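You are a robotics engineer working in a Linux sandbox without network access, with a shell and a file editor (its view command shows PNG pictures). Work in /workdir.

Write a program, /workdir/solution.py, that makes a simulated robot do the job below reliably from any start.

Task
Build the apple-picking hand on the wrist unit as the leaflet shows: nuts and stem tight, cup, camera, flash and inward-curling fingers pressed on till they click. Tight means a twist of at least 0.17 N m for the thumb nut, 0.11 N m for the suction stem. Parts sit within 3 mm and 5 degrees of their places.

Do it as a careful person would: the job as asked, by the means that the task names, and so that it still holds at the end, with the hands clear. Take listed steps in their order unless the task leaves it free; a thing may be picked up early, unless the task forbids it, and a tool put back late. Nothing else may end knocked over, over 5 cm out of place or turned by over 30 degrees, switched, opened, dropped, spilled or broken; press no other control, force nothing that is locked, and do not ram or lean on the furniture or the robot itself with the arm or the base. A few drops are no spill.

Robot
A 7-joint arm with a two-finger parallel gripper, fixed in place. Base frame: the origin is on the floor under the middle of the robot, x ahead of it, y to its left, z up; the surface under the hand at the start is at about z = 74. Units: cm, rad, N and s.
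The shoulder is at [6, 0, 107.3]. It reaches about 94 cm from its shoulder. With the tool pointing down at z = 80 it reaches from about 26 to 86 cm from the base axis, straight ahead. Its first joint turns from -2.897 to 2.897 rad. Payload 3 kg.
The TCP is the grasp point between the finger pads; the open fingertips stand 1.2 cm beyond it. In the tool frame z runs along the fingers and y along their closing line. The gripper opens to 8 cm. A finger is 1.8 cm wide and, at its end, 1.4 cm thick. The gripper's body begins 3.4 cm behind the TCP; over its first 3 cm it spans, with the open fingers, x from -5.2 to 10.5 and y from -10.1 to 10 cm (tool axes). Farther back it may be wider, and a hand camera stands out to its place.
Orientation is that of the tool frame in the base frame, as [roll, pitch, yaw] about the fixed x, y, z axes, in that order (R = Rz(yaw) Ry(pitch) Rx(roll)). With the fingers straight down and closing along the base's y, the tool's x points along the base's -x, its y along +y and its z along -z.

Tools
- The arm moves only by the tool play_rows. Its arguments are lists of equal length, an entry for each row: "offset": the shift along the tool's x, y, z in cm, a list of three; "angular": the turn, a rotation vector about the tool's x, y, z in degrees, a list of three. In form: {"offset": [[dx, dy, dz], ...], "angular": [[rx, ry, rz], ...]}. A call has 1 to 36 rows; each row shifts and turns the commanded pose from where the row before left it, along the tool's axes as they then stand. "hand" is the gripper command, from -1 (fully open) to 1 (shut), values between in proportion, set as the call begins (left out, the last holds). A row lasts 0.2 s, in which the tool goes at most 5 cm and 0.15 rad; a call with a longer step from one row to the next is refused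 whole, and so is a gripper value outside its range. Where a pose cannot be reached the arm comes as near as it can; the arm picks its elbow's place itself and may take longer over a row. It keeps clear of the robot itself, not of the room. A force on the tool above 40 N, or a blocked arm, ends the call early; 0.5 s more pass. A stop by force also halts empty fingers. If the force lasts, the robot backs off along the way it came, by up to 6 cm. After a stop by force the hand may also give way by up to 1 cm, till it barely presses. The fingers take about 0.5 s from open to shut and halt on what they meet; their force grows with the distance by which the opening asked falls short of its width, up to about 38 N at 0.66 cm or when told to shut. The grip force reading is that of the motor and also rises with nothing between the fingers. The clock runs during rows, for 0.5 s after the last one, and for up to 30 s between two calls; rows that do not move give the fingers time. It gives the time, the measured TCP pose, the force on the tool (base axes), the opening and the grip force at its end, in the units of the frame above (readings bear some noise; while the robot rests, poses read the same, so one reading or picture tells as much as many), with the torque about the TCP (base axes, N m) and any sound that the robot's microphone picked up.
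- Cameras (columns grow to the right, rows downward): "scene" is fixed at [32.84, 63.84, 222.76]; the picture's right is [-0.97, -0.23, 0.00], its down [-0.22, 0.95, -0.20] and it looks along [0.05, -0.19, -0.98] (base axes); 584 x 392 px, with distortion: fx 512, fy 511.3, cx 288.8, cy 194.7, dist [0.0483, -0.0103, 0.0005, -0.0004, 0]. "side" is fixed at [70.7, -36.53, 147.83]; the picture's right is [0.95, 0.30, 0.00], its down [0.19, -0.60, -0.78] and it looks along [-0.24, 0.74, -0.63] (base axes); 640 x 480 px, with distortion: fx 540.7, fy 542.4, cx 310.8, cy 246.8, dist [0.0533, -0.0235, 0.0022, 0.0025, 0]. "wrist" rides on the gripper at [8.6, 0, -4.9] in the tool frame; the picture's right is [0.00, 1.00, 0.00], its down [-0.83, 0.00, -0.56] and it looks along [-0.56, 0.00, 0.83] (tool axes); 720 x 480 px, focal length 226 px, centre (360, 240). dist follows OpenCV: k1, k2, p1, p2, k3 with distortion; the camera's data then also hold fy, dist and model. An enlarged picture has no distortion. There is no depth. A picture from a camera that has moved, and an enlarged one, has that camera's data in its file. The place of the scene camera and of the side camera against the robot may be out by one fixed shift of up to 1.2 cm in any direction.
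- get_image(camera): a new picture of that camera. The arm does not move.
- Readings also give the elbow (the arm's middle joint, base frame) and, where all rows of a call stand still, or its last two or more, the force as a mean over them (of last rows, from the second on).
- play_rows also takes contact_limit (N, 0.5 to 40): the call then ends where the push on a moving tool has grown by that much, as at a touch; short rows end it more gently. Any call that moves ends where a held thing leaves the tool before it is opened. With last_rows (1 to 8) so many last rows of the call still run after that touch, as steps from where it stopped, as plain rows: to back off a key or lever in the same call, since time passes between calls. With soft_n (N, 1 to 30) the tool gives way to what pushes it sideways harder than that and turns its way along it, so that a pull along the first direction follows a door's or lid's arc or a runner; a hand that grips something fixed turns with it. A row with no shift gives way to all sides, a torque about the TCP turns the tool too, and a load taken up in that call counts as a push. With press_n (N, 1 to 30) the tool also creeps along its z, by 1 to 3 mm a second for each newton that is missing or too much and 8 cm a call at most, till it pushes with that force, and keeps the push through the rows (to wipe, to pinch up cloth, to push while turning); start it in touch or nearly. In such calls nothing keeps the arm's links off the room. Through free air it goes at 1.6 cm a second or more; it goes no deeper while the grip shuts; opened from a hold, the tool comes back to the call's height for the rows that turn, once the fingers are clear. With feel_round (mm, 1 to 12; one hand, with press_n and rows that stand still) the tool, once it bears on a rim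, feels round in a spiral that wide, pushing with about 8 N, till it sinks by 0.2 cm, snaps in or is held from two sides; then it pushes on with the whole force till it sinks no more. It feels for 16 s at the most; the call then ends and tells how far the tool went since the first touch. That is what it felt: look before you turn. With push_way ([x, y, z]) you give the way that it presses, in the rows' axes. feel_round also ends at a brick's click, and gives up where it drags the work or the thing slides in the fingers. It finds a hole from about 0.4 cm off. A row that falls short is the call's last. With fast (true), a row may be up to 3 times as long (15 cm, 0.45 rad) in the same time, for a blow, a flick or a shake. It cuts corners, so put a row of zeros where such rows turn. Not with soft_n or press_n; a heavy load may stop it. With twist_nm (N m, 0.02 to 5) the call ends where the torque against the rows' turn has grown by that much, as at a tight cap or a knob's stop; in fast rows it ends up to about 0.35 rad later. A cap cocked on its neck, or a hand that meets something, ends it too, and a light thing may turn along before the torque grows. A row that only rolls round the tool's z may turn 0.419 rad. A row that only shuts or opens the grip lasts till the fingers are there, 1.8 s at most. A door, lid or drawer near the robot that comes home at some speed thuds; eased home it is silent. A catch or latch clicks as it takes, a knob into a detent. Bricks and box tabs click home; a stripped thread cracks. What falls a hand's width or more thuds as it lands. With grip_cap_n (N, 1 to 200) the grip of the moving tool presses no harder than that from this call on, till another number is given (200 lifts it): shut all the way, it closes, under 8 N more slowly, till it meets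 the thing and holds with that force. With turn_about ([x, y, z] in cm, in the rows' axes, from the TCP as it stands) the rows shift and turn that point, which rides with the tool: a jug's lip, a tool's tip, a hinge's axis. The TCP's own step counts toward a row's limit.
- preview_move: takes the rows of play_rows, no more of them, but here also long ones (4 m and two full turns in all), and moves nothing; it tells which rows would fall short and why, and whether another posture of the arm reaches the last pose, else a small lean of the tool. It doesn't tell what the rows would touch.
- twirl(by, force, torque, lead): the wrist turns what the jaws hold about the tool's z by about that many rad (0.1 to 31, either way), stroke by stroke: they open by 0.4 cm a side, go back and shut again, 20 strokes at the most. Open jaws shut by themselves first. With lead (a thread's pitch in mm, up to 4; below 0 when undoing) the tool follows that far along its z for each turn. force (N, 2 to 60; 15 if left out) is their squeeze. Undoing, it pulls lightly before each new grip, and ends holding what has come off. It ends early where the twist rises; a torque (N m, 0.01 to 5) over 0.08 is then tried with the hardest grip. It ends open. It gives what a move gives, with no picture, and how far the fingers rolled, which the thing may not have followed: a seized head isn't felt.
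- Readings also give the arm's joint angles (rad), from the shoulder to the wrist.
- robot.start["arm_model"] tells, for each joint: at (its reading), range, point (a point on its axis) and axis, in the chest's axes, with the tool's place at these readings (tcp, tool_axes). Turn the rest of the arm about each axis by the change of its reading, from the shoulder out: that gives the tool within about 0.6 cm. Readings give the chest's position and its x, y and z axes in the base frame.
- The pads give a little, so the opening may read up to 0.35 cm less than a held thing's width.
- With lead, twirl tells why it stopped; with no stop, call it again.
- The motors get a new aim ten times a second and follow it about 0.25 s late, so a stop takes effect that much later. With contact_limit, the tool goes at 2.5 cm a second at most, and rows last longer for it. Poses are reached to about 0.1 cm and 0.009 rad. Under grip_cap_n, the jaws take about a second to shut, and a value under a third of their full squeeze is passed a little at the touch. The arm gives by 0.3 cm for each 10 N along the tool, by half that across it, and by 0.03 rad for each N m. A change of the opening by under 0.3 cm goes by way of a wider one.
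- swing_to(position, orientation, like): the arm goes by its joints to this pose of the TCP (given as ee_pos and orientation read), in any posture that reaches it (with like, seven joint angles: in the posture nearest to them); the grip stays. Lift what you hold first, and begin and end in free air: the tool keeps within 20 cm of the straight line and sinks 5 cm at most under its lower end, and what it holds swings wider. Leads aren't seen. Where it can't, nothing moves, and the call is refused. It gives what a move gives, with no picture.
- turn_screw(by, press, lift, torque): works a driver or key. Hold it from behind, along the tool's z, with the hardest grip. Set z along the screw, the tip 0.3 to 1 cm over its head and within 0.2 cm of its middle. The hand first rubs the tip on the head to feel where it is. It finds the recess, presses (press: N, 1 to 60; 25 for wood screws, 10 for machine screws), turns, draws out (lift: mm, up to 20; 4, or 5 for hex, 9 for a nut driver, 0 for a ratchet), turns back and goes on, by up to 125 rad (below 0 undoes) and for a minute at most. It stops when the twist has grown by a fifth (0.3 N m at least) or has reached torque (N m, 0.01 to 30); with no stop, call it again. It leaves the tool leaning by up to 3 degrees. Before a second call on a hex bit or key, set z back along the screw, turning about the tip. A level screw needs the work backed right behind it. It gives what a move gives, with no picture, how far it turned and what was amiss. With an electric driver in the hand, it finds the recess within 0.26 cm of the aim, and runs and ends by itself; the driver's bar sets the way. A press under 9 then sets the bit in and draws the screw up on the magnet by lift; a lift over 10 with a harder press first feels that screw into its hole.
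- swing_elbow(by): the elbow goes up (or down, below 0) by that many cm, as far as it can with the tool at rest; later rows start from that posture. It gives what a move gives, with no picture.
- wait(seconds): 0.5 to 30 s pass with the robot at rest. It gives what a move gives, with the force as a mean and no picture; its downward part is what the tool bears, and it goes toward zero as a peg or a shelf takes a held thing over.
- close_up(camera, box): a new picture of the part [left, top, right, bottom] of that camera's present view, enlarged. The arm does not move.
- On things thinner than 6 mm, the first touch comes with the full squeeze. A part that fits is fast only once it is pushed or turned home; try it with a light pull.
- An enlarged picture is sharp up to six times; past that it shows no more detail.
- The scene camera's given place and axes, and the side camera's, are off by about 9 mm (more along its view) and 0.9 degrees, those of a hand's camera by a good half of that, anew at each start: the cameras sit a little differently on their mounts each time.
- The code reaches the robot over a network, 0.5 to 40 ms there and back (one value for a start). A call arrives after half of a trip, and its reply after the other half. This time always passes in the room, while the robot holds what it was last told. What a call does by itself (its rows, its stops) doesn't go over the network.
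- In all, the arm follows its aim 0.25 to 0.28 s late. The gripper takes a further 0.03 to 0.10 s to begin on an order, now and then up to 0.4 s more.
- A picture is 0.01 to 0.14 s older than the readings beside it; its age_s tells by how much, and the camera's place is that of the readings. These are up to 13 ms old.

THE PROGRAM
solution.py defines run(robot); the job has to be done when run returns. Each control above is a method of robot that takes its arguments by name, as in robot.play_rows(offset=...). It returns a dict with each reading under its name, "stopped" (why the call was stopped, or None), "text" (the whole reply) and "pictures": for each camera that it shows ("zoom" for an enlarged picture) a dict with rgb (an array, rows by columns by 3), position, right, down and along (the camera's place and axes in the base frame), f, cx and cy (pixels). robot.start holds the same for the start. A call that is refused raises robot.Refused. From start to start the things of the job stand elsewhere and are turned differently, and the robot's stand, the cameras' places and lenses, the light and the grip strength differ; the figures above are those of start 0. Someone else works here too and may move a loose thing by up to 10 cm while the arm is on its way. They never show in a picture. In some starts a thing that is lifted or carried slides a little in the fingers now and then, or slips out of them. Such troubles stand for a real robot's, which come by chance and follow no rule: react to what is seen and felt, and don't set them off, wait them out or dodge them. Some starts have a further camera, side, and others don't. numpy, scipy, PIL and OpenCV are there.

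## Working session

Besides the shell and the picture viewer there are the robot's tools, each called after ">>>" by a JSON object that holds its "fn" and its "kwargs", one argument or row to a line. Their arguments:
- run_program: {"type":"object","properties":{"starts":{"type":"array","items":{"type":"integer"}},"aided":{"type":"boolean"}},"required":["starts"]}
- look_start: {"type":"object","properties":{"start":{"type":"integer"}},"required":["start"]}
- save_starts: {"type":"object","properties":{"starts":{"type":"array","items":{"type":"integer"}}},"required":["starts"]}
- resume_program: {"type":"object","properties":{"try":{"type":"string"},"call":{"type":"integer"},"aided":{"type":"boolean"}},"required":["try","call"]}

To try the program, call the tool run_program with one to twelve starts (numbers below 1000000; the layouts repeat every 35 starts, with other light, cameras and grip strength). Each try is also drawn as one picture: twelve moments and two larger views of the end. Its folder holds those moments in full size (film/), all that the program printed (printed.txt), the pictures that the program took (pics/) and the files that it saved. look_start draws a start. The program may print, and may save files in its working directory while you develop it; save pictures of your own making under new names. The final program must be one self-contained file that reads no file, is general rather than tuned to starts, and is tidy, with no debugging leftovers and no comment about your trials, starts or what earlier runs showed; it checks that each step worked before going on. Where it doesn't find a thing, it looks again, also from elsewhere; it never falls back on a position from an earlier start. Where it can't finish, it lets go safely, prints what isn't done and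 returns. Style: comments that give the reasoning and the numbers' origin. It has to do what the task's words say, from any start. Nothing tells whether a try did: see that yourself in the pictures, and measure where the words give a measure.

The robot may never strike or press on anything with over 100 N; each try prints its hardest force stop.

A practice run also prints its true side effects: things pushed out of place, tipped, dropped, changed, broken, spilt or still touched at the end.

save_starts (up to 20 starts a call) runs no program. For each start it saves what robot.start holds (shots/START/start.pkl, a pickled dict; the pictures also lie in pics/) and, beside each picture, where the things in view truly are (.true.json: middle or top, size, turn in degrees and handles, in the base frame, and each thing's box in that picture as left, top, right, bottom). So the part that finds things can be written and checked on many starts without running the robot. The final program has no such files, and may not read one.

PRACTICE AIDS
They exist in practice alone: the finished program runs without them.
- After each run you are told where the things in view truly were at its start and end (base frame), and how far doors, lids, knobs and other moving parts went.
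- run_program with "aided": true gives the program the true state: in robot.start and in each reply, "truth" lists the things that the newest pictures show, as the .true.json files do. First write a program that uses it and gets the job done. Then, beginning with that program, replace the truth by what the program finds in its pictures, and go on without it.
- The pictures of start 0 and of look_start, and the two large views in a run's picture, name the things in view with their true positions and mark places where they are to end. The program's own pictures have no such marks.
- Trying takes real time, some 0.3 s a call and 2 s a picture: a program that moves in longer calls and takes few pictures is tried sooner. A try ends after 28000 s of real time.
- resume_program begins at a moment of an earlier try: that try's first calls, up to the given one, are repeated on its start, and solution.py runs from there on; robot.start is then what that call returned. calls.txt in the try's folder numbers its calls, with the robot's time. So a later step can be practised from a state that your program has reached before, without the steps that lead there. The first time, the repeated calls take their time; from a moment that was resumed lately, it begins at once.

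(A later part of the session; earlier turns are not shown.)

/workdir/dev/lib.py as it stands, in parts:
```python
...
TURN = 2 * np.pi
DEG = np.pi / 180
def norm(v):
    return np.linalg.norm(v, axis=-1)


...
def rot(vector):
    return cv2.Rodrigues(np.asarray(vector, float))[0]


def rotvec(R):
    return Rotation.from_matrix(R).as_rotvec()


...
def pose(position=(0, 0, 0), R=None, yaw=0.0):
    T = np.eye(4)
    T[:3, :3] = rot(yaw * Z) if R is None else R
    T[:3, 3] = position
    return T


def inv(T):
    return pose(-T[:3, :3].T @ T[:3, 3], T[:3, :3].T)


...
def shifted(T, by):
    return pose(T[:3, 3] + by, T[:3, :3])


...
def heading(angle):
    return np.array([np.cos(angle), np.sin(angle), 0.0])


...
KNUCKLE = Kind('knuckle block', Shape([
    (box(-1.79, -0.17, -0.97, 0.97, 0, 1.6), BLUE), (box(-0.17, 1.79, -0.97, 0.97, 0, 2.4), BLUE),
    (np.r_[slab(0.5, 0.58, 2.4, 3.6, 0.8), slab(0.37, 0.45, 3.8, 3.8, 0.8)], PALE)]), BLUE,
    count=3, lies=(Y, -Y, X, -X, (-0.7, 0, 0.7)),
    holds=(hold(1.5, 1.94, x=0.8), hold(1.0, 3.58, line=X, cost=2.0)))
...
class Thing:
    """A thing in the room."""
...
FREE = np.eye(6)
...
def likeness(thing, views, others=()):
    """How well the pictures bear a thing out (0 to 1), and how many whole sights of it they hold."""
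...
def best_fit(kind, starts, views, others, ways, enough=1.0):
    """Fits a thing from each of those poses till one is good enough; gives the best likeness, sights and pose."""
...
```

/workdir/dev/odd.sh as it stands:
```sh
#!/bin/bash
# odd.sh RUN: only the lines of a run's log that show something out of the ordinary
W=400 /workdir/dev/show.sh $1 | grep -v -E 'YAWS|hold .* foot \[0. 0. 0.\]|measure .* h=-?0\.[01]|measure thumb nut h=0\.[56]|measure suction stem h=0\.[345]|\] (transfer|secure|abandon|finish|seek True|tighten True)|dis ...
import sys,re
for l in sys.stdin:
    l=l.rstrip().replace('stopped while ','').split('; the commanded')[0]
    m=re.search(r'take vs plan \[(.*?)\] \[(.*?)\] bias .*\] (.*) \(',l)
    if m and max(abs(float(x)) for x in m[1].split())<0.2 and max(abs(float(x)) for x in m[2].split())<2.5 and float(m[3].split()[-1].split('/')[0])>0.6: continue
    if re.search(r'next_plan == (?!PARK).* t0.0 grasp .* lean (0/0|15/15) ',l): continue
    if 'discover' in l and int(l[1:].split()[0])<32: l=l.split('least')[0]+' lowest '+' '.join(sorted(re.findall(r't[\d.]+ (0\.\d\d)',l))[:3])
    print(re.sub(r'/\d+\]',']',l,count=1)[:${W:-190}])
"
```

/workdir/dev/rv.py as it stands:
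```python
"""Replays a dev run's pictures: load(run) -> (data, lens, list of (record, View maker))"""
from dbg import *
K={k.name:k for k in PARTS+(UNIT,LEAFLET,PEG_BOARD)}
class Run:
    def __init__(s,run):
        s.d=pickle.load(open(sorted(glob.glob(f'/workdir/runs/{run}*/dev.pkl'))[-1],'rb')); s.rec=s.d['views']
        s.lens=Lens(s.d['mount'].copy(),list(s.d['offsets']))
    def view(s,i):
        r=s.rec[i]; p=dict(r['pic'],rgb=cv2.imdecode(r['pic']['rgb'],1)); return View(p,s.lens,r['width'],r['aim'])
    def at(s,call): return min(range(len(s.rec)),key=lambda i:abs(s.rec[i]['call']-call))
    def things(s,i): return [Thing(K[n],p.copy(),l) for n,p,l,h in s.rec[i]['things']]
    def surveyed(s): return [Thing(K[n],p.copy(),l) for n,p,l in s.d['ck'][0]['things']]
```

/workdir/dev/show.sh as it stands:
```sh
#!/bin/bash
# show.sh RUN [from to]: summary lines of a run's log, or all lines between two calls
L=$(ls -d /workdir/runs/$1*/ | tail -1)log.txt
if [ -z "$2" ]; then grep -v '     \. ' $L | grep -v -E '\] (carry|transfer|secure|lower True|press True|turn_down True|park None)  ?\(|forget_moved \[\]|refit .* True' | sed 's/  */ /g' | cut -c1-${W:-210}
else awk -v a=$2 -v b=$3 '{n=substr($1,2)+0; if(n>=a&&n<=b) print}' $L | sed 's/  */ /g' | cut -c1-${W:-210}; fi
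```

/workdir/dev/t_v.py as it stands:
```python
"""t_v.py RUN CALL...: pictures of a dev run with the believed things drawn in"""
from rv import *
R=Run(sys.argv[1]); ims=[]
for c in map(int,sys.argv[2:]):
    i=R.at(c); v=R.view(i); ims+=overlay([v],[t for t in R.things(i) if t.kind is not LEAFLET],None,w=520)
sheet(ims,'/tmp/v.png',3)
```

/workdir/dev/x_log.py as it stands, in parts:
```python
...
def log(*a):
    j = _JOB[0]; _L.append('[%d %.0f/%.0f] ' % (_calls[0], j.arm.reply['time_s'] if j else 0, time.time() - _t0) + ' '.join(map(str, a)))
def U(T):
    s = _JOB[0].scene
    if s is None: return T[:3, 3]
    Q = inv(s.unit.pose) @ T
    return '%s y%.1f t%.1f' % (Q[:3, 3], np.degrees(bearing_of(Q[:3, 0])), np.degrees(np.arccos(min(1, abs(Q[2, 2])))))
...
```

```bash
cd /workdir && cat > dev/t_low.py <<'E'
import re,glob,sys,numpy as np,collections
d=collections.defaultdict(list); sc=collections.defaultdict(list)
for f in sorted(sum((glob.glob(f'/workdir/runs/{a}*/log.txt') for a in sys.argv[1:]),[])):
    kind=None; st=[]
    for l in open(f):
        m=re.search(r'next_plan == (.*?) from',l)
        if m: kind=m[1]
        if '] carry' in l: st=[]
        m=re.search(r'\. play .*(cont=(4|8|14) |feel=3).*-> \[(.*?)\]',l)
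        if m: st.append(float(m[3].split()[2]))
        if '] lower' in l: d[kind].append((len(st),round(st[0]-st[-1],1) if st else 0,f.split('/')[-2],l.split()[0]))
        m=re.search(r'\] measure (.*) h=(\S+) .*\] (.*) \(',l)
        if m: sc[m[1]].append(max(float(x.split('/')[0]) for x in m[3].split()))
for k,v in d.items():
    print(k,len(v),dict(sorted(collections.Counter(x[0] for x in v).items())),[(x[0],x[1]) for x in v if x[0]>1])
    print('     scores',np.sort(sc[k])[:8],np.median(sc[k]))
E
python3 dev/t_low.py 01[4-9] 02; grep -n "SURE\b.*=" dev/src/e_scene.py; cat dev/src/e_scene.py
```

```text
drive gear 40 {1: 11, 2: 25, 3: 4} [(2, 3.2), (2, 3.1), (2, 3.1), (2, 3.3), (2, 3.3), (2, 1.7), (3, 3.2), (2, 2.8), (2, 2.8), (2, 3.1), (2, 1.2), (2, 1.8), (2, 1.9), (2, 2.3), (2, 2.5), (2, 1.9), (3, 2.3), (2, 1.8), (3, 3.3), (2, 2.6), (2, 2.6), (2, 3.5), (2, 2.6), (2, 3.3), (2, 2.7), (2, 0.5), (2, 3.4), (2, 3.4), (3, 3.4)]
     scores [0.61 0.63 0.64 0.65 0.65 0.65 0.65 0.66] 0.67
knuckle block 118 {1: 67, 2: 26, 3: 6, 4: 17, 5: 2} [(2, 0.7), (2, 0.8), (3, 0.9), (2, 0.6), (4, 0.9), (2, 0.6), (2, 0.6), (4, 0.1), (2, 0.9), (3, 0.9), (5, 0.1), (4, 0.9), (4, 0.9), (2, 0.1), (2, 0.5), (2, 0.9), (4, 0.9), (3, 1.6), (3, 0.9), (4, 1.5), (5, 0.8), (4, 1.5), (3, 0.7), (4, 0.9), (2, 1.5), (4, 0.9), (2, 0.5), (4, 1.6), (2, 0.6), (2, 0.6), (4, 1.0), (4, 0.9), (2, 1.4), (2, 0.2), (2, 0.6), (4, 1.5), (2, 0.8), (4, 1.2), (2, 0.5), (4, 1.5), (2, 0.7), (2, 0.6), (4, 0.9), (2, 0.7), (2, 0.7), (2, 0.7), (4, 1.5), (2, 0.6), (2, 0.7), (2, 0.9), (3, 0.9)]
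     scores [0.48 0.52 0.69 0.7  0.7  0.7  0.7  0.71] 0.75
three-armed cover 39 {1: 13, 2: 20, 3: 3, 5: 3} [(2, 2.1), (3, 2.3), (2, 1.5), (2, 1.3), (2, 1.8), (2, 2.0), (2, 2.0), (2, 1.8), (3, 2.1), (2, 1.7), (2, 2.0), (2, 0.9), (2, 0.8), (2, 2.0), (2, 1.8), (2, 2.1), (2, 0.6), (2, 0.7), (5, 0.1), (5, 2.1), (5, 2.1), (3, 2.1), (2, 1.8), (2, 1.5), (2, 1.7), (2, 2.0)]
     scores [0.74 0.75 0.77 0.78 0.78 0.79 0.79 0.79] 0.81
thumb nut 104 {1: 48, 2: 29, 3: 15, 4: 12} [(2, 0.7), (2, 0.6), (3, 0.7), (3, 0.7), (4, 0.7), (4, 0.8), (2, 0.6), (4, 0.7), (2, 0.6), (2, 0.7), (2, 0.6), (2, 0.7), (2, 0.7), (4, 0.8), (2, 0.6), (4, 0.8), (3, 0.7), (2, 0.5), (2, 0.7), (2, 0.7), (2, 0.6), (2, 0.6), (3, 0.7), (3, 0.7), (4, 0.8), (3, 0.7), (4, 0.8), (2, 0.3), (3, 0.6), (4, 0.7), (2, 0.6), (3, 0.7), (2, 0.7), (3, 0.7), (4, 0.8), (2, 0.6), (2, 0.7), (3, 0.8), (2, 0.6), (2, 0.7), (4, 0.8), (2, 0.6), (3, 0.7), (3, 0.7), (2, 0.6), (2, 0.6), (2, 0.6), (4, 0.8), (4, 0.8), (2, 0.6), (3, 0.7), (2, 0.6), (3, 0.7), (2, 0.6), (2, 0.6), (3, 0.8)]
     scores [0.76 0.76 0.76 0.77 0.77 0.77 0.77 0.77] 0.81
suction stem 36 {1: 25, 2: 7, 3: 1, 4: 3} [(2, 0.7), (3, 0.5), (2, 0.6), (2, 0.2), (4, 0.8), (2, 0.5), (4, 0.8), (2, 0.6), (2, 0.5), (2, 0.5), (4, 0.8)]
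     scores [0.62 0.81 0.81 0.81 0.82 0.82 0.82 0.82] 0.86
suction cup 31 {1: 13, 2: 12, 3: 5, 4: 1} [(2, 0.8), (2, 0.8), (2, 0.8), (3, 0.8), (3, 0.9), (2, 0.8), (2, 0.8), (2, 0.7), (2, 0.7), (3, 0.8), (2, 0.7), (4, 1.0), (2, 1.0), (3, 0.8), (2, 0.6), (2, 0.7), (2, 0.9), (3, 0.9)]
     scores [0.84 0.86 0.86 0.87 0.87 0.87 0.87 0.87] 0.89
fruit camera 33 {1: 17, 2: 10, 3: 1, 4: 5} [(2, 1.0), (2, 0.9), (2, 0.8), (2, 1.0), (4, 1.0), (2, 0.9), (2, 0.9), (2, 0.9), (3, 0.9), (4, 1.0), (4, 1.0), (4, 1.2), (4, 1.2), (2, 0.9), (2, 1.1), (2, 1.0)]
     scores [0.78 0.78 0.78 0.79 0.79 0.81 0.81 0.81] 0.83
flash head 33 {1: 13, 2: 13, 3: 3, 4: 4} [(2, 1.0), (2, 1.0), (2, 0.5), (2, 0.9), (3, 1.0), (2, 1.0), (2, 1.0), (2, 1.0), (3, 1.0), (2, 1.0), (3, 1.0), (4, 1.2), (4, 1.2), (2, 0.4), (4, 1.2), (2, 1.0), (2, 0.9), (2, 1.0), (4, 0.9), (2, 1.0)]
     scores [0.79 0.8  0.8  0.81 0.85 0.86 0.87 0.87] 0.89
curved finger 105 {1: 99, 2: 3, 3: 1, 4: 2} [(4, 1.4), (3, 1.3), (4, 1.6), (2, 1.1), (2, 1.1), (2, 1.1)]
     scores [0.66 0.67 0.68 0.71 0.71 0.72 0.72 0.72] 0.82
4:SURE, LIKELY, GONE = 0.58, 0.47, 0.36
162:            if down[2] > -1 and sum(score > SURE + 0.05 and thing.upright for score, thing in found) >= wanted:
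# ---------------------------------------------------------------- the scene

# A thing in plain view has a likeness of 0.6 to 0.85; a wrong model on it stays under 0.55.
SURE, LIKELY, GONE = 0.58, 0.47, 0.36


def best_matches(kind, turns, spots, views, slack, how_many, apart_by=6):
    """The best few matches that lie some slacks apart from each other, as things."""
    scores, poses = matches(kind, turns, spots, views, slack)
    chosen, top = [], scores.max(initial=0)
    while len(chosen) < how_many and len(spots) and scores.max() > max(0.2, top / 2):
        k = np.argmax(scores)
        chosen.append(Thing(kind, poses[k]))
        scores[norm(spots - spots[k]) < apart_by * slack] = 0
    return chosen


def find_unit(view, near, height):
    """The unit is a dark disc over a red plate; its edges tell it from the leaflet's pictures."""
    view.forget()
    spots = grid(np.r_[near[:2], height], 90, 1.0)
    for colour, ring, share in ((DARK, lathe((4, DISC_TOP), n=12), 0.25), (RED, lathe((8, PLATE[2])), 0.04)):
        v, u, shown = view.sample(spots, ring)
        spots = spots[((view.classes[v, u] == colour) & shown).mean(1) > share]
    found = best_matches(UNIT, yaws(36), spots, [view], 0.5, 2)
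    found += [Thing(UNIT, thing.pose @ pose(yaw=np.pi)) for thing in found]     # it is nearly two-sided
    for thing in found:
        fit(thing, [view], reaches=(1, 0.5, 0.3))
    scores = [likeness(thing, [view])[0] for thing in found]
    return found[np.argmax(scores)] if found and max(scores) > 0.33 else None


class Scene:
    """What is known to stand on the table."""

    def __init__(self, wrist_unit):
        self.unit = wrist_unit
        self.things = [wrist_unit]
        self.outline = None

    @property
    def table(self):
        return self.unit.place[2]

    def at(self, x, y, z=0.0):
        """A point given in the unit's frame."""
        return apply(self.unit.pose, (x, y, z))

    def of_kind(self, kind):
        return [thing for thing in self.things if thing.kind is kind]

    def besides(self, *some):
        return [thing for thing in self.things if thing not in some]

    def missing(self):
        return [kind for kind in (PEG_BOARD,) + PARTS if len(self.of_kind(kind)) < kind.count]

    def grounded(self, spots):
        """The spots at the height of what they lie on: the table, the unit's plate or the peg board."""
        spots = np.c_[spots[:, :2], np.full(len(spots), self.table)]
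        for thing, size in [(self.unit, PLATE)] + [(board, BOARD) for board in self.of_kind(PEG_BOARD)]:
            spots[(np.abs(apply(inv(thing.pose), spots)[:, :2]) < size[:2]).all(1), 2] = self.table + size[2]
        return spots

    def inland(self, points):
        """How far inside the table's edge the points are."""
        return -(points[:, :2] @ self.outline[:, :2].T + self.outline[:, 2]).max(1)

    def _prepare(self, views):
        for view in views:
            view.forget()
            for thing in self.things:
                view.learn(thing.kind.shape, thing.pose)

    def calibrate(self, views):
        """Finds the unit's true place and the camera's true mount; tells whether most views then agree.

        Each view alone puts the unit somewhere else, by up to twice the mount's error.  The shift
        of the mount that explains this is the start for a fit of all edges in all views.
        """
        whole, lens, rows = self.unit, views[0].lens, []
        for view in views:
            view.forget()
            turn = pose(R=whole.pose[:3, :3])
            for seeming in best_matches(UNIT, [turn], grid(whole.place, 4, 0.3), [view], 0.3, 1):
                fit(seeming, [view], reaches=(0.5, 0.3))
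                ray = seeming.middle - view.eye
                rate = (np.outer(ray / ray[2], Z) - np.eye(3)) @ view.pose[:3, :3]
                trust = likeness(seeming, [view])[0] ** 2
                rows += [trust * np.c_[np.eye(2), rate[:2], (seeming.place - whole.place)[:2]]]
        rows = np.concatenate(rows + [0.02 * np.eye(5, 6)])
        x = np.linalg.lstsq(rows[:, :5], rows[:, 5], rcond=None)[0]
        whole.pose, lens.mount = shifted(whole.pose, np.r_[x[:2], 0]), lens.mount @ pose(x[2:])
        for view in views:
            view.refresh()
        fit(whole, views, (), RAISED, (0.8, 0.6, 0.5, 0.3, 0.2, 0.12, 0.08, 0.08), calibrate=True)
        return np.median([likeness(whole, [view])[0] for view in views]) > LIKELY

    def trace_table(self, views):
        """The table is the grey round the unit; a cell that any view shows as grass is not on it."""
        self._prepare(views)
        span = np.arange(-75, 76)[:, None]
        rows, columns = self.unit.place + span * X, span * Y
        cells = rows[:, None] + columns
        grey, grass = np.zeros((2, 151, 151), int)
        for view in views:
            v, u, shown = view.sample(rows, columns)
            grey += shown & (view.classes[v, u] == PALE)
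            grass += shown & (view.classes[v, u] == GRASS)
        on = ((grey > 0) & (grass == 0)) | (norm(cells - self.unit.place) < 14)
        labels = cv2.connectedComponents(cv2.morphologyEx(on.astype(np.uint8), cv2.MORPH_OPEN, np.ones((5, 5))))[1]
        self.outline = ConvexHull(cells[labels == labels[75, 75]][:, :2]).equations

    def find_leaflet(self, views):
        """It faces the robot.  It is sought close behind the unit first, then all over the table.

        Its printed grid looks like a leaflet farther off, but only from one side.
        """
        self._prepare(views)
        found = []
        for radius, swing in ((18, 24), (55, 45)):
            turns = [pose(R=self.unit.pose[:3, :3]) @ pose(yaw=a * DEG) for a in range(-swing, swing + 1, 3)]
            for thing in best_matches(LEAFLET, turns, grid(self.at(0, 20), radius, 1.0), views, 0.8, 4, apart_by=3):
                fit(thing, views, self.things, reaches=(2, 1, 0.5, 0.3))
                found.append((self._belief(thing, views, 0.5), thing))
            found.sort(key=lambda entry: -entry[0])
            if found and found[0][0] > GONE:
                break
        self.things += [thing for _, thing in found[:1]]

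    def _belief(self, thing, views, caution):
        """A thing's likeness, the less the fewer sights there are of it."""
        score, sights = likeness(thing, views, self.things)
        return score * sights / (sights + caution)

    def _promising(self, spots, views, colour):
        """The spots round which most views show that colour, and edges that no known thing explains."""
        ring = np.r_[lathe((0.5, 1.0), n=4), lathe((1.1, 1.2), n=10)]
        raised = spots[:, 2:] > self.table + 0.5        # there a known thing is always the background
        votes, voters = np.zeros((2, len(spots)))
        for view in views:
            v, u, shown = view.sample(spots, ring)
            known = cv2.dilate(np.isfinite(view.depth).astype(np.uint8), np.ones((3, 3)))[v // CELL, u // CELL]
            telling = shown & (raised | (known == 0))
            edges = ((view.ridges(0.25).max(0)[v, u] > 150) & telling).sum(1) >= 3
            coloured = ((view.classes[v, u] == colour) & shown).sum(1) >= (2 if colour == PALE else 5)
            votes += edges & coloured
            voters += telling.mean(1) > 0.5
        return spots[votes > 0.55 * np.maximum(voters, 1)]

    def _intrudes(self, thing):
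        """Whether it reaches into the table or into a known thing, or is a second sighting of one."""
        skin = thing.skin
        gaps = [other.distance(skin) for other in self.things
                if norm(other.middle - thing.middle) < other.kind.shape.radius + thing.kind.shape.radius]
        return skin[:, 2].min() < self.table - 0.4 or any(gap.min() < -0.25 or np.median(gap) < 0.15 for gap in gaps)

    def _candidates(self, kind, spots, views):
        """Poses of that kind on these spots, standing or fallen, each with its likeness."""
        found, wanted = [], kind.count - len(self.of_kind(kind))
        for down in (-Z,) + kind.lies:
            if down[2] > -1 and sum(score > SURE + 0.05 and thing.upright for score, thing in found) >= wanted:
                break
            rest, standing = kind.rest(down), down[2] == -1
            rest = shifted(rest, -apply(rest, Z if standing else kind.shape.centre) * (1, 1, 0))
            arm = norm(apply(rest, kind.shape.corners)[:, :2]).max()
            slack = 0.25 if arm < 4.5 else 0.5  # large things are sought in coarser steps
            if kind.fold == 0 and abs(down[2]) == 1:
                turns, ways = [rest], SLIDE
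            else:
                span = TURN / kind.fold if standing else TURN
                turns, ways = [T @ rest for T in yaws(int(span * max(arm, 3) / (3 * slack)), span)], LEVEL
            some = spots[thinned(spots, 1.4 * slack)]
            for thing in best_matches(kind, turns, some, views, slack, wanted + 2):
                thing.loose = kind in PARTS
                seeing = [view for view in views if view.frames(thing.middle)]
                fit(thing, seeing, self.things, ways, (2.5 * slack, 1.5 * slack, 0.25))
                guesses = [(thing, 0 if standing else 0.03)]
                if not standing and len(seeing) > 1:    # it may lean on something; one view can't tell
                    guesses.append((Thing(kind, thing.pose, thing.loose), 0.08))
                    fit(guesses[1][0], seeing, self.things, FREE, (0.9, 0.6, 0.3, 0.2))
                for guess, doubt in guesses:            # an odd pose must fit clearly better to be believed
                    found.append((self._belief(guess, seeing, 0.1) - doubt, guess))
        return found

    def discover(self, views, middle, radius, least=SURE):
        """Seeks the missing things in that disc; returns those that it has added to the scene."""
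        spots = self.grounded(grid(middle, radius, 0.35))
        spots = spots[self.inland(spots) > 1]
        self._prepare(views)
        added = []
        # The board may carry others, and grey things show best once the coloured ones are explained.
        for kinds in ((PEG_BOARD,), PARTS[:-2], (COVER,), (FINGER,)):
            kinds = [kind for kind in kinds if kind in self.missing()]
            spots = self.grounded(spots)
            promising = {colour: self._promising(spots, views, colour) for colour in {k.colour for k in kinds}}
            found = [c for kind in kinds for c in self._candidates(kind, promising[kind.colour], views)]
            for score, thing in sorted(found, key=lambda c: -c[0]):
                if score > least and thing.kind in self.missing() and not self._intrudes(thing):
                    self.things.append(thing)
                    added.append(thing)
                    for view in views:
                        view.learn(thing.kind.shape, thing.pose)
        return added

    def rummage(self, kind, views, middle, radius):
        """Seeks a thing that has come to rest on others, at any height and in any attitude; tells if it is found."""
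        shape = kind.shape
        slack = 0.35 if shape.radius < 4 else 0.7
        self._prepare(views)
        spots = np.concatenate([grid(np.r_[middle[:2], self.table + z], radius, 1.6 * slack)
                                for z in np.arange(0.8, 15, 1.6 * slack)])
        spots = self._promising(spots - Z, views, kind.colour) + Z
        room = np.min([thing.distance(spots) for thing in self.things], axis=0, initial=np.inf)
        spots = spots[(room > 0.2) & (room < shape.radius)]
        span, girth = TURN / max(kind.fold, 1), norm((shape.corners - shape.middle)[:, :2]).max()
        spins = yaws(int(span * girth / (2.5 * slack)) + 2 if kind.fold else 1, span)
        turns = [shifted(T, -apply(T, shape.middle)) for T in attitudes(2.5 * slack / shape.radius, spins)]
        found = best_matches(kind, turns, spots, views, slack, 10, apart_by=2)
        for thing in found:
            thing.loose = True
            fit(thing, views, self.things, FREE, (1.2, 0.9, 0.6, 0.4, 0.25, 0.15))
        scores = [0 if self._intrudes(thing) else self._belief(thing, views, 0.2) for thing in found]
        if max(scores, default=0) < LIKELY:
            return False
        self.things.append(found[np.argmax(scores)])
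        return True
```

```bash
cd /workdir/dev && export OMP_NUM_THREADS=1 OPENBLAS_NUM_THREADS=1 && grep -n "def upright" -A3 src/*.py | head; grep -h "measure knuckle" ../runs/*/log.txt | grep "0.48/" | cut -c1-150; cat > t_x.py <<'E'
from rv import *
R=Run('023_start45'); idx=[R.at(c) for c in (113,116,118)]; views=[R.view(i) for i in idx]
T=R.things(idx[0]); U=T[0].pose; target=U@pose((0,3.8,5.8),yaw=np.pi/2)
thing=min([t for t in T if t.kind is KNUCKLE],key=lambda t:norm(t.place-target[:3,3])); others=[t for t in T if t is not thing]
print(likeness(Thing(KNUCKLE,shifted(target,0.25*Z)),views,others))
for tilt in (0,0.2,0.35,0.5):
  for a in range(4):
    s,n,P=best_fit(KNUCKLE,[target@pose(1.5*tilt*Z,rot(tilt*heading(a*TURN/4)))],views,others,FREE); Q=inv(target)@P
    print(tilt,a,round(s,2),Q[:3,3],rotvec(Q[:3,:3])/DEG)
E
python3 t_x.py
```

```text
src/b_shapes.py:193:    def upright(self):
src/b_shapes.py-194-        return self.pose[2, 2] > np.cos(10 * DEG)
src/b_shapes.py-195-
src/b_shapes.py-196-    def sides(self):
--
src/d_arm.py:75:    def upright_joints(self):
src/d_arm.py-76-        """The joint angles for the tool's present pose with the elbow straight up."""
src/d_arm.py-77-        posture = self.posture(self.at[:3, 3], self.at[:3, 2])
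src/d_arm.py-78-        bearing = bearing_of(posture.wrist - self.shoulder)
[148 255/378] measure knuckle block h=0.09 [-3.26 -1.92  5.89] y-150.2 t0.0 d=[ 0.01 -0.04  0.09] 0.71/0.9 0.72/0.9 0.48/1.0 (0s)
[80 162/450] measure knuckle block h=-0.18 [-0.03  3.61  5.8 ] y91.4 t0.0 d=[-0.16 -0.12  0.  ] 0.48/0.8 0.43/0.9 0.43/0.9 (0s)
[151 250/276] measure knuckle block h=-0.1 [-3.18 -1.91  5.8 ] y-150.1 t0.0 d=[ 0.07 -0.09  0.  ] 0.73/0.8 0.72/0.8 0.48/0.9 (0s)
[105 168/195] measure knuckle block h=-0.05 [-3.25 -1.86  5.8 ] y-150.8 t0.0 d=[ 0.06 -0.01  0.  ] 0.70/0.8 0.70/0.8 0.48/0.9 (0s)
[118 189/200] measure knuckle block h=0.25 [-0.01  3.76  6.05] y90.9 t0.0 d=[-0.04  0.01  0.25] 0.43/0.9 0.52/0.9 0.47/1.0 0.30/0.8 0.36/1.0 0.36/1.0 
(np.float64(0.39029508858415357), np.float64(2.779341020060609))
0 0 0.37 [-0.55  0.14 -0.11] [ 2.65 11.78  2.68]
0 1 0.37 [-0.55  0.14 -0.11] [ 2.65 11.78  2.68]
0 2 0.37 [-0.55  0.14 -0.11] [ 2.65 11.78  2.68]
0 3 0.37 [-0.55  0.14 -0.11] [ 2.65 11.78  2.68]
0.2 0 0.31 [-0.36  0.54 -0.25] [15.51  8.    3.39]
0.2 1 0.8 [-0.4   0.01  0.79] [-0.27 25.68  0.69]
0.2 2 0.4 [-0.33  0.03  0.28] [0.29 8.43 0.89]
0.2 3 0.34 [ 0.21 -0.    0.23] [ -0.88 -20.48  -0.17]
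0.35 0 0.28 [-0.07  0.36 -0.24] [19.66  1.68  7.21]
0.35 1 0.8 [-0.4   0.    0.79] [-0.29 25.7   0.7 ]
0.35 2 0.35 [ 0.21 -0.34  0.88] [-17.83  -5.23   0.53]
0.35 3 0.34 [0.4  0.06 0.2 ] [  0.8  -25.75   0.12]
0.5 0 0.26 [0.18 0.49 0.73] [44.48 -0.29 -0.57]
0.5 1 0.67 [-0.55 -0.01  0.83] [-0.76 31.92  1.02]
0.5 2 0.26 [ 0.27 -0.46  0.93] [-45.46  -7.69   0.59]
0.5 3 0.32 [0.4  0.11 0.45] [  2.04 -30.29   1.91]
```

```bash
cd /workdir/dev && export OMP_NUM_THREADS=1 OPENBLAS_NUM_THREADS=1 && r=$(grep -l "measure knuckle block h=-0.18 .*0.48/0.8" ../runs/*/log.txt | cut -d/ -f3); echo $r; W=170 ./show.sh $r 68 82; W=170 ./odd.sh $r | head -20; python3 t_v.py $r 80
```

```text
016_start9
[68 131/404] . play offs=1 cont=5 -> [ 0.1 4.55 10.7 ] y-90.8 t0.3 F [ 0.5 -0.5 0. ] Tz -0.02 w 1.91 q7 -0.41 
[69 132/405] . play offs=1 cont=5 -> [-0.01 4.45 10.3 ] y-90.8 t0.3 F [ 0. 0.8 -0.3] Tz 0.02 w 1.91 q7 -0.41 
[70 133/407] . play offs=14 cont=4 -> [-0.03 4.42 9.99] y-90.8 t0.4 F [-0.1 -0.6 0.1] Tz 0.00 w 1.91 q7 -0.41 STOP stopped in row 4: contact 
[71 134/408] . play offs=1 -> [-0.05 4.42 9.99] y-90.8 t0.4 F [ 0.3 -1.3 0.6] Tz 0.01 w 1.91 q7 -0.41 
[72 135/410] . play offs=12 cont=8 -> [-0.06 4.49 9.72] y-90.8 t0.4 F [0. 0.2 0.4] Tz 0.01 w 1.91 q7 -0.42 STOP stopped in row 6: contact 
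[73 136/412] . play offs=1 -> [-0.18 4.44 9.75] y-90.8 t0.4 F [-1.4 0.7 0. ] Tz 0.02 w 1.91 q7 -0.42 
[74 137/415] . play offs=10 cont=14 -> [-0.08 4.73 9. ] y-90.9 t0.5 F [ 5.3 3.5 10.1] Tz 0.00 w 1.93 q7 -0.42 
[75 140/416] . play offs=1 -> [-0.08 4.64 9.03] y-90.9 t0.5 F [3.6 1.8 6.4] Tz 0.01 w 1.93 q7 -0.42 
[76 140/444] . play offs=10 pres=8 feel=3 -> [-0.12 4.76 8.52] y-89.1 t1.3 F [2.73 0.62 7.31] Tz 0.00 w 1.93 q7 -0.41 
[76 157/444] lower True (0s)
[77 157/446] . play offs=1 -> [-0.13 4.75 8.53] y-89.1 t1.4 F [ 1.9 -0.7 2.4] Tz -0.06 w 1.93 q7 -0.41 
[78 158/447] . play offs=4 hand=0.12 -> [-0.2 4.7 8.34] y-89.1 t1.3 F [ 0.05 -0.02 0.43] Tz -0.01 w 3.53 q7 -0.41 
[79 160/448] . play offs=1 cont=5 -> [-0.03 4.53 12.38] y-89.1 t1.3 F [-0.5 0.5 0.2] Tz 0.05 w 3.53 q7 -0.37 
[79 162/448] transfer (1s)
[80 162/450] measure knuckle block h=-0.18 [-0.03 3.61 5.8 ] y91.4 t0.0 d=[-0.16 -0.12 0. ] 0.48/0.8 0.43/0.9 0.43/0.9 (0s)
[80 162/450] secure (0s)
[80 162/450] next_plan == knuckle block from [-16.61 10.26 0. ] y-107.0 t0.0 grasp [0.8 0. 2.7] lean 0/0 cost 0.8+0.2+0.4 open 3.5 laden 1 to [-3.29 -1.9 5.8 ] y-150.0 t0
[81 162/451] . play offs=1 -> [-0.08 4.54 13.54] y-89.0 t1.4 F [-0.7 -0.3 -0.4] Tz 0.02 w 3.53 q7 -0.36 
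[82 163/452] . play offs=5 hand=0.12 -> [-16.79 9.47 13.4 ] y-107.0 t0.1 F [-1.1 -0.2 0.7] Tz 0.02 w 3.53 q7 0.19 
[27 41] discover  lowest 0.72 0.75 0.77
[27 41] survey unit [48.13 33.95 74.02] -44.98 mount [-0.01 -0.02 0.52] [-1.14 -3.74 -5.33] missing [] (86s)
[331 480] tighten 0.18 (0s)
[333 488] turn_down False (1s)
[600 747] tighten 0.2075 (1s)
[779 969] tighten 0.20500000000000002 (0s)
[992 1238] tighten 0.19 (1s)
[994 1241] turn_down False (1s)
[1118 1362] tighten 0.22 (0s)
[1131 1384] take vs plan [ 0.1 -0.03 -0.32] [-0. -0. -0.] bias [ 0.06 0. -0.03] [ 0. 0.39 -0. ] 0.90/1.0 0.92/1.0 (1s)
[1135 1389] carry REPLAN suction stem from [ 0.06 0.05 12.29] y149.9 t0.1 grasp [0.25 0.03 1.74] lean -1/15 cost 0.0+0.0+1.6 open 0.0 laden 0 to [ 0. 0. 10.05] y150.0 t0.
[1171 1448] tighten 0.15000000000000002 (0s)
[1199 1487] next_plan == fruit camera from [35.3 0.77 0. ] y-153.6 t0.0 grasp [0. 0. 2.] lean 30/30 cost 0.0+5.1+2.3 open 5.1 laden 1 to [-9.7 0. 4.6] y180.0 t0.0 (3s)
[1224 1529] measure fruit camera h=0.25 [-9.79 -0.01 4.6 ] y-179.9 t0.0 d=[-0.07 0.05 0. ] 0.86/1.0 (0s)
[1267 1586] hold curved finger foot [ 0.23 -0. 0.26] turn [-0. 0.09 0. ] 0.45/0.8 0.46/0.7 0.41/0.7 0.14/1.0 0.14/1.0 0.09/1.0 0.14/1.0 0.35/1.0 0.20/1.0 0.11/1.0 0.14/1.
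[1271 1594] carry REPLAN curved finger from [-0.11 4.3 11.21] y89.8 t0.2 grasp [ 0.44 -0.02 11.18] lean -1/0 cost 0.0+0.0+0.1 open 0.0 laden 0 to [-0.05 4.41 8.2 ] y90.0 
[1296 1636] take vs plan [-0.36 -0.04 -0. ] [-0. -0. 0.02] bias [-0. -0. -0.06] [ 0. -1.01 0. ] 0.82/1.0 0.84/1.0 (1s)
[1300 1645] carry REPLAN curved finger from [-3.77 -2.41 11.06] y-149.6 t0.5 grasp [ 0.56 -0.04 9.4 ] lean -1/0 cost 0.0+0.0+0.2 open 0.0 laden 0 to [-3.9 -2.31 8.2 ] y-1
```

View /tmp/v.png

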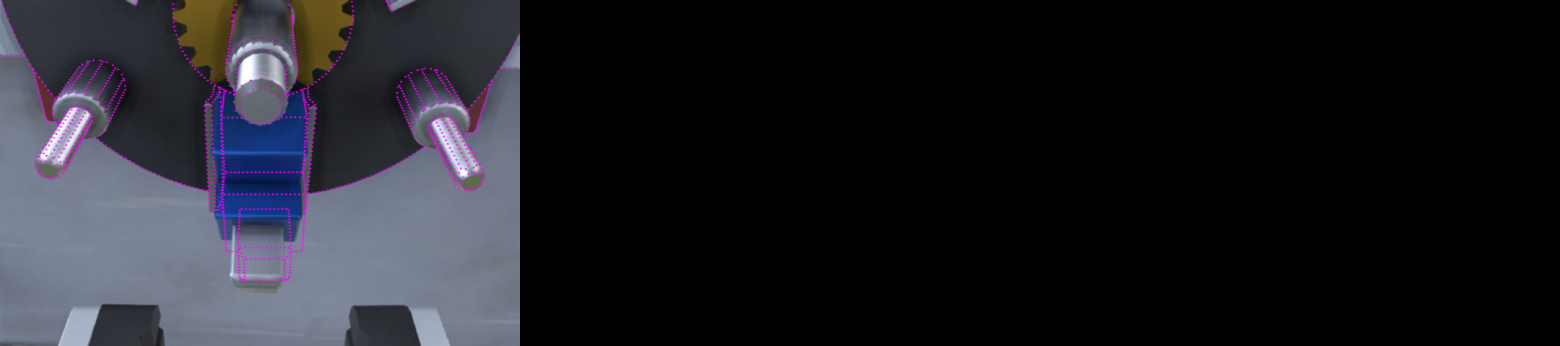

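```bash
cd /workdir/dev && sed -n 1,175p src/b_shapes.py
```

```text
# ---------------------------------------------------------------- the things
# All sizes were measured on enlarged pictures of the things.  A part's frame has its origin
# in the middle of its underside and z up; the unit's frame lies on the table, with x toward
# the flash's bracket and y toward the leaflet.

PALE, DARK, RED, WARM, GREEN, BLUE, ANY = range(7)

STUDS = (30 * DEG, 150 * DEG, 270 * DEG)        # bearings round the unit's shaft
CHANNELS = (90 * DEG, 210 * DEG, 330 * DEG)
STUD_CIRCLE = 4.8
DISC_TOP = 5.8
BRACKET_TOP = 4.6
PEG_OUT = 9.7
PLATE = (8.46, 6.97, 0.8)                       # half length, half width, height
BOARD = (9.0, 3.5, 1.17)


def hole(r, z, at=(0, 0)):
    """A hole shows only by its rim, so it is a wafer of no set colour."""
    return cylinder(r, z - 0.02, z + 0.012, at=at, n=16), ANY


def turned(bearings, solids):
    return [(apply(pose(yaw=a), corners), colour) for a in bearings for corners, colour in solids]


def unit_shape():
    solids = [(slab(*PLATE[:2], 0, PLATE[2]), RED),
              (cylinder(4.8, PLATE[2], 1.95), PALE), (cylinder(4.15, 1.95, 5.2), PALE),
              (cylinder(6.19, 5.2, DISC_TOP, n=48), DARK),
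              (slab(11.39, 2.27, 4.1, BRACKET_TOP), PALE),
              (cylinder(0.59, DISC_TOP, 9.7, n=16), PALE),
              (lathe((0.4, 9.7), (0.4, 10.7), (0.3, 10.8), n=16), PALE),
              (lathe((0.5, BRACKET_TOP), (0.5, 5.57), (0.35, 5.77), at=(PEG_OUT, 0), n=16), PALE),
              (np.r_[slab(0.5, 0.9, BRACKET_TOP, 5.5, -PEG_OUT), slab(0.35, 0.75, 5.5, 5.8, -PEG_OUT)], PALE)]
    solids += [(cylinder(0.4, PLATE[2], 0.9, at=at, n=8), PALE)
               for at in itertools.product((-7.24, 7.24), (-5.71, 5.71))]
    stud = dict(at=(STUD_CIRCLE, 0), n=12)
    solids += turned(STUDS, [(cylinder(0.64, DISC_TOP, 7.45, **stud), PALE),
                             (lathe((0.29, 7.45), (0.29, 9.37), (0.21, 9.45), **stud), PALE)])
    # A channel is three walls, each with a lip that flares outward.
    knee, lip = 6.35, 6.72
    walls = [box(5.67, 5.82, -1.05, 1.05, DISC_TOP, knee),
             np.r_[box(5.67, 5.82, -1.05, 1.05, knee, knee), box(5.8, 5.97, -1.05, 1.05, lip, lip)]]
    for side in ((1, 1, 1), (1, -1, 1)):
        walls += [side * box(2.4, 5.96, 1.05, 1.2, DISC_TOP, knee),
                  side * np.r_[box(2.4, 5.96, 1.05, 1.2, knee, knee), box(2.4, 5.96, 1.19, 1.36, lip, lip)]]
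    return Shape(solids + turned(CHANNELS, [(wall, PALE) for wall in walls]), step=0.14)


def leaflet_shape():
    """A board that leans back from its lower edge, the origin, over a flat foot."""
    leaning = pose(R=rot(-30 * DEG * X))
    return Shape([(apply(leaning, box(-21.3, 21.3, 0, 0.3, 0, 30.7)), PALE),
                  (box(-21.2, 21.2, 0.3, 15.4, 0, 0.2), ANY)], step=0.35)


def board_shape():
    return Shape([(slab(*BOARD[:2], 0, BOARD[2]), WARM)]
                 + [(cylinder(0.45, BOARD[2], 2.1, at=(x, 0), n=8), ANY) for x in (-6, 0, 6)], step=0.14)


def finger_shape():
    """A square socket and a blade of four straight pieces that curls toward -x."""
    knots = ((1.96, -0.37, 0.6), (4.55, 0.31, 1.29), (7.03, 0.5, 1.5), (9.22, -0.1, 0.9), (10.83, -1.2, -0.2))
    blade = [box(inner, outer, -0.89, 0.89, z, z) for z, inner, outer in knots]
    pad = [box(inner - 0.28, inner, -0.85, 0.85, z, z) for z, inner, _ in knots[2:]]
    return Shape([(slab(0.99, 0.99, 0, 1.96), PALE)]
                 + [(np.r_[a, b], PALE) for a, b in zip(blade, blade[1:])]
                 + [(np.r_[a, b], GREEN) for a, b in zip(pad, pad[1:])])


@dataclass(eq=False)
class Kind:
    """A kind of thing.

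    fold:  how many turns about its z look the same; 0 for a round thing.
    lies:  the directions that may point down when it has fallen over.
    holds: where the jaws may take it: (middle of the zone, closing line, width, how unwelcome).
    """
    name: str
    shape: Shape
    colour: int
    count: int = 1
    fold: int = 1
    lies: tuple = ()
    holds: tuple = ()

    def set_down(self, R):
        """Its pose in that attitude, touching level ground with its middle over the origin."""
        return pose(-np.r_[R[:2] @ self.shape.middle, (self.shape.corners @ R[2]).min()], R)

    def rest(self, down):
        """Its pose on level ground, on the side of its hull that faces about that way."""
        normals = ConvexHull(self.shape.corners).equations[:, :3]
        normal = normals[np.argmax(normals @ unit(np.array(down, float)))]
        return self.set_down(np.eye(3) if normal[2] < -0.999 else rot_onto(normal, -Z))

    def twins(self):
        """The turns about its z that leave it the same."""
        return yaws(self.fold or 24)


def hold(z, width, x=0.0, line=Y, cost=0.0):
    return np.array([x, 0, z]), unit(np.array(line, float)), width, cost


UNIT = Kind('wrist unit', unit_shape(), DARK)
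LEAFLET = Kind('leaflet', leaflet_shape(), PALE)
PEG_BOARD = Kind('peg board', board_shape(), WARM, fold=2)

GEAR = Kind('drive gear', Shape([(cylinder(1.84, 0, 1.54), WARM), hole(0.63, 1.54)]), WARM,
            fold=0, lies=(X,), holds=(hold(0.8, 3.68),))
KNUCKLE = Kind('knuckle block', Shape([
    (box(-1.79, -0.17, -0.97, 0.97, 0, 1.6), BLUE), (box(-0.17, 1.79, -0.97, 0.97, 0, 2.4), BLUE),
    (np.r_[slab(0.5, 0.58, 2.4, 3.6, 0.8), slab(0.37, 0.45, 3.8, 3.8, 0.8)], PALE)]), BLUE,
    count=3, lies=(Y, -Y, X, -X, (-0.7, 0, 0.7)),
    holds=(hold(1.5, 1.94, x=0.8), hold(1.0, 3.58, line=X, cost=2.0)))
COVER = Kind('three-armed cover', Shape(
    [(cylinder(3.16, 0, 0.58, n=32), PALE), (cylinder(1.37, 0.58, 2.2), PALE), hole(0.665, 2.2)]
    + turned((0, TURN / 3, 2 * TURN / 3), [(box(2.5, 4.3, -0.89, 0.89, 0, 0.58), PALE),
                                           (cylinder(1.01, 0, 0.58, at=(STUD_CIRCLE, 0), n=16), PALE),
                                           hole(0.365, 0.58, (STUD_CIRCLE, 0))])), PALE,
    fold=3, lies=(Z,),
    holds=(*(hold(1.45, 2.74, line=heading(a * DEG)) for a in range(0, 60, 15)),
           hold(0.29, 2.02, x=STUD_CIRCLE, cost=6.0)))
NUT = Kind('thumb nut', Shape([(cylinder(0.62, 0, 1.13, n=16), WARM), (cylinder(1.22, 1.13, 2.46), RED),
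                               hole(0.3, 2.46)]), RED,
           count=3, fold=0, lies=(X, (0.88, 0, -0.47), Z), holds=(hold(1.8, 2.44),))
STEM = Kind('suction stem', Shape([(lathe((1.19, 0), (1.19, 2.1), (1.1, 2.19)), WARM),
                                   (lathe((0.45, 2.19), (0.45, 3.0), (0.33, 3.16), n=16), WARM)]), WARM,
            fold=0, lies=(X,), holds=(hold(1.2, 2.38),))
CUP = Kind('suction cup', Shape([(cylinder(0.98, 0, 1.1), GREEN),
                                 (lathe((0.98, 1.1), (1.7, 1.56), (0.98, 1.9)), GREEN),
                                 (lathe((0.98, 1.9), (1.8, 2.25), (0.98, 2.55)), GREEN),
                                 (lathe((0.98, 2.43), (1.8, 2.85), (1.8, 2.93)), GREEN)]), GREEN,
           fold=0, lies=(Z, X, (0.9, 0, -0.42)), holds=(hold(2.4, 3.6), hold(0.5, 1.96, cost=2.0)))
FLASH = Kind('flash head', Shape([(cylinder(1.39, 0, 3.2), WARM), (cylinder(1.09, 3.2, 3.27), PALE)]), WARM,
             fold=0, lies=(X, Z), holds=(hold(2.0, 2.78),))
CAMERA = Kind('fruit camera', Shape([(slab(1.25, 2.17, 0, 3.0), DARK)] + [
    solid for y in (-1.1, 1.1)
    for solid in ((cylinder(0.72, 3.0, 3.32, at=(0, y), n=16), ANY), hole(0.53, 3.32, (0, y)))]), DARK,
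    fold=2, lies=(X, Y, Z), holds=(hold(2.0, 4.34), hold(2.0, 2.5, line=X)))
FINGER = Kind('curved finger', finger_shape(), PALE, count=3, lies=(Y, -Y, (1, 0, -0.07), -X),
              holds=(hold(9.4, 1.78, x=0.2), hold(8.1, 1.78, x=0.6, cost=0.5), hold(5.8, 1.78, x=0.9, cost=1.0),
                     hold(5.0, 0.99, x=0.84, line=(1, 0, -0.08), cost=2.0),
                     hold(1.0, 1.98, cost=5.0), hold(1.0, 1.98, line=X, cost=5.0)))

PARTS = (KNUCKLE, NUT, CUP, FLASH, GEAR, STEM, CAMERA, COVER, FINGER)


def jaw_corners(opening):
    """The two jaws in the tool frame: a tip that carries the pad, and a shank that flares."""
    h = opening / 2
    tip = np.r_[box(-0.9, 0.9, h, h + 1.45, 1.2, 1.2), box(-0.95, 0.95, h, h + 1.6, -0.65, -0.65)]
    shank = np.r_[box(-0.95, 0.95, h + 0.1, h + 1.6, -0.65, -0.65), box(-1.05, 1.05, h + 0.1, h + 2.7, -3.5, -2.3)]
    return [corners * (1, side, 1) for side in (1, -1) for corners in (tip, shank)]


def hand_corners():
    """The gripper's body, the box on its back, and the hand camera on its strut."""
    camera = apply(pose((9.3, 0, -6.5), rot(-34 * DEG * Y)), slab(1.35, 1.35, -1.35, 1.35))
    return [np.r_[slab(2.1, 10.2, -3.4, -3.4), slab(3.1, 10.4, -11.3, -8)],
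            box(-5.2, -2, -1.7, 1.7, -8.6, -5), camera,
            np.r_[slab(0.6, 0.6, -7.6, -6.4, 9), slab(0.6, 0.6, -13, -10.5, 2.5)]]


@dataclass(eq=False)
class Thing:
    """A thing in the room."""
    kind: Kind
    pose: np.ndarray
    loose: bool = False     # a part that isn't built in yet
    parked: int = 0         # how often it has been put on a free spot
```

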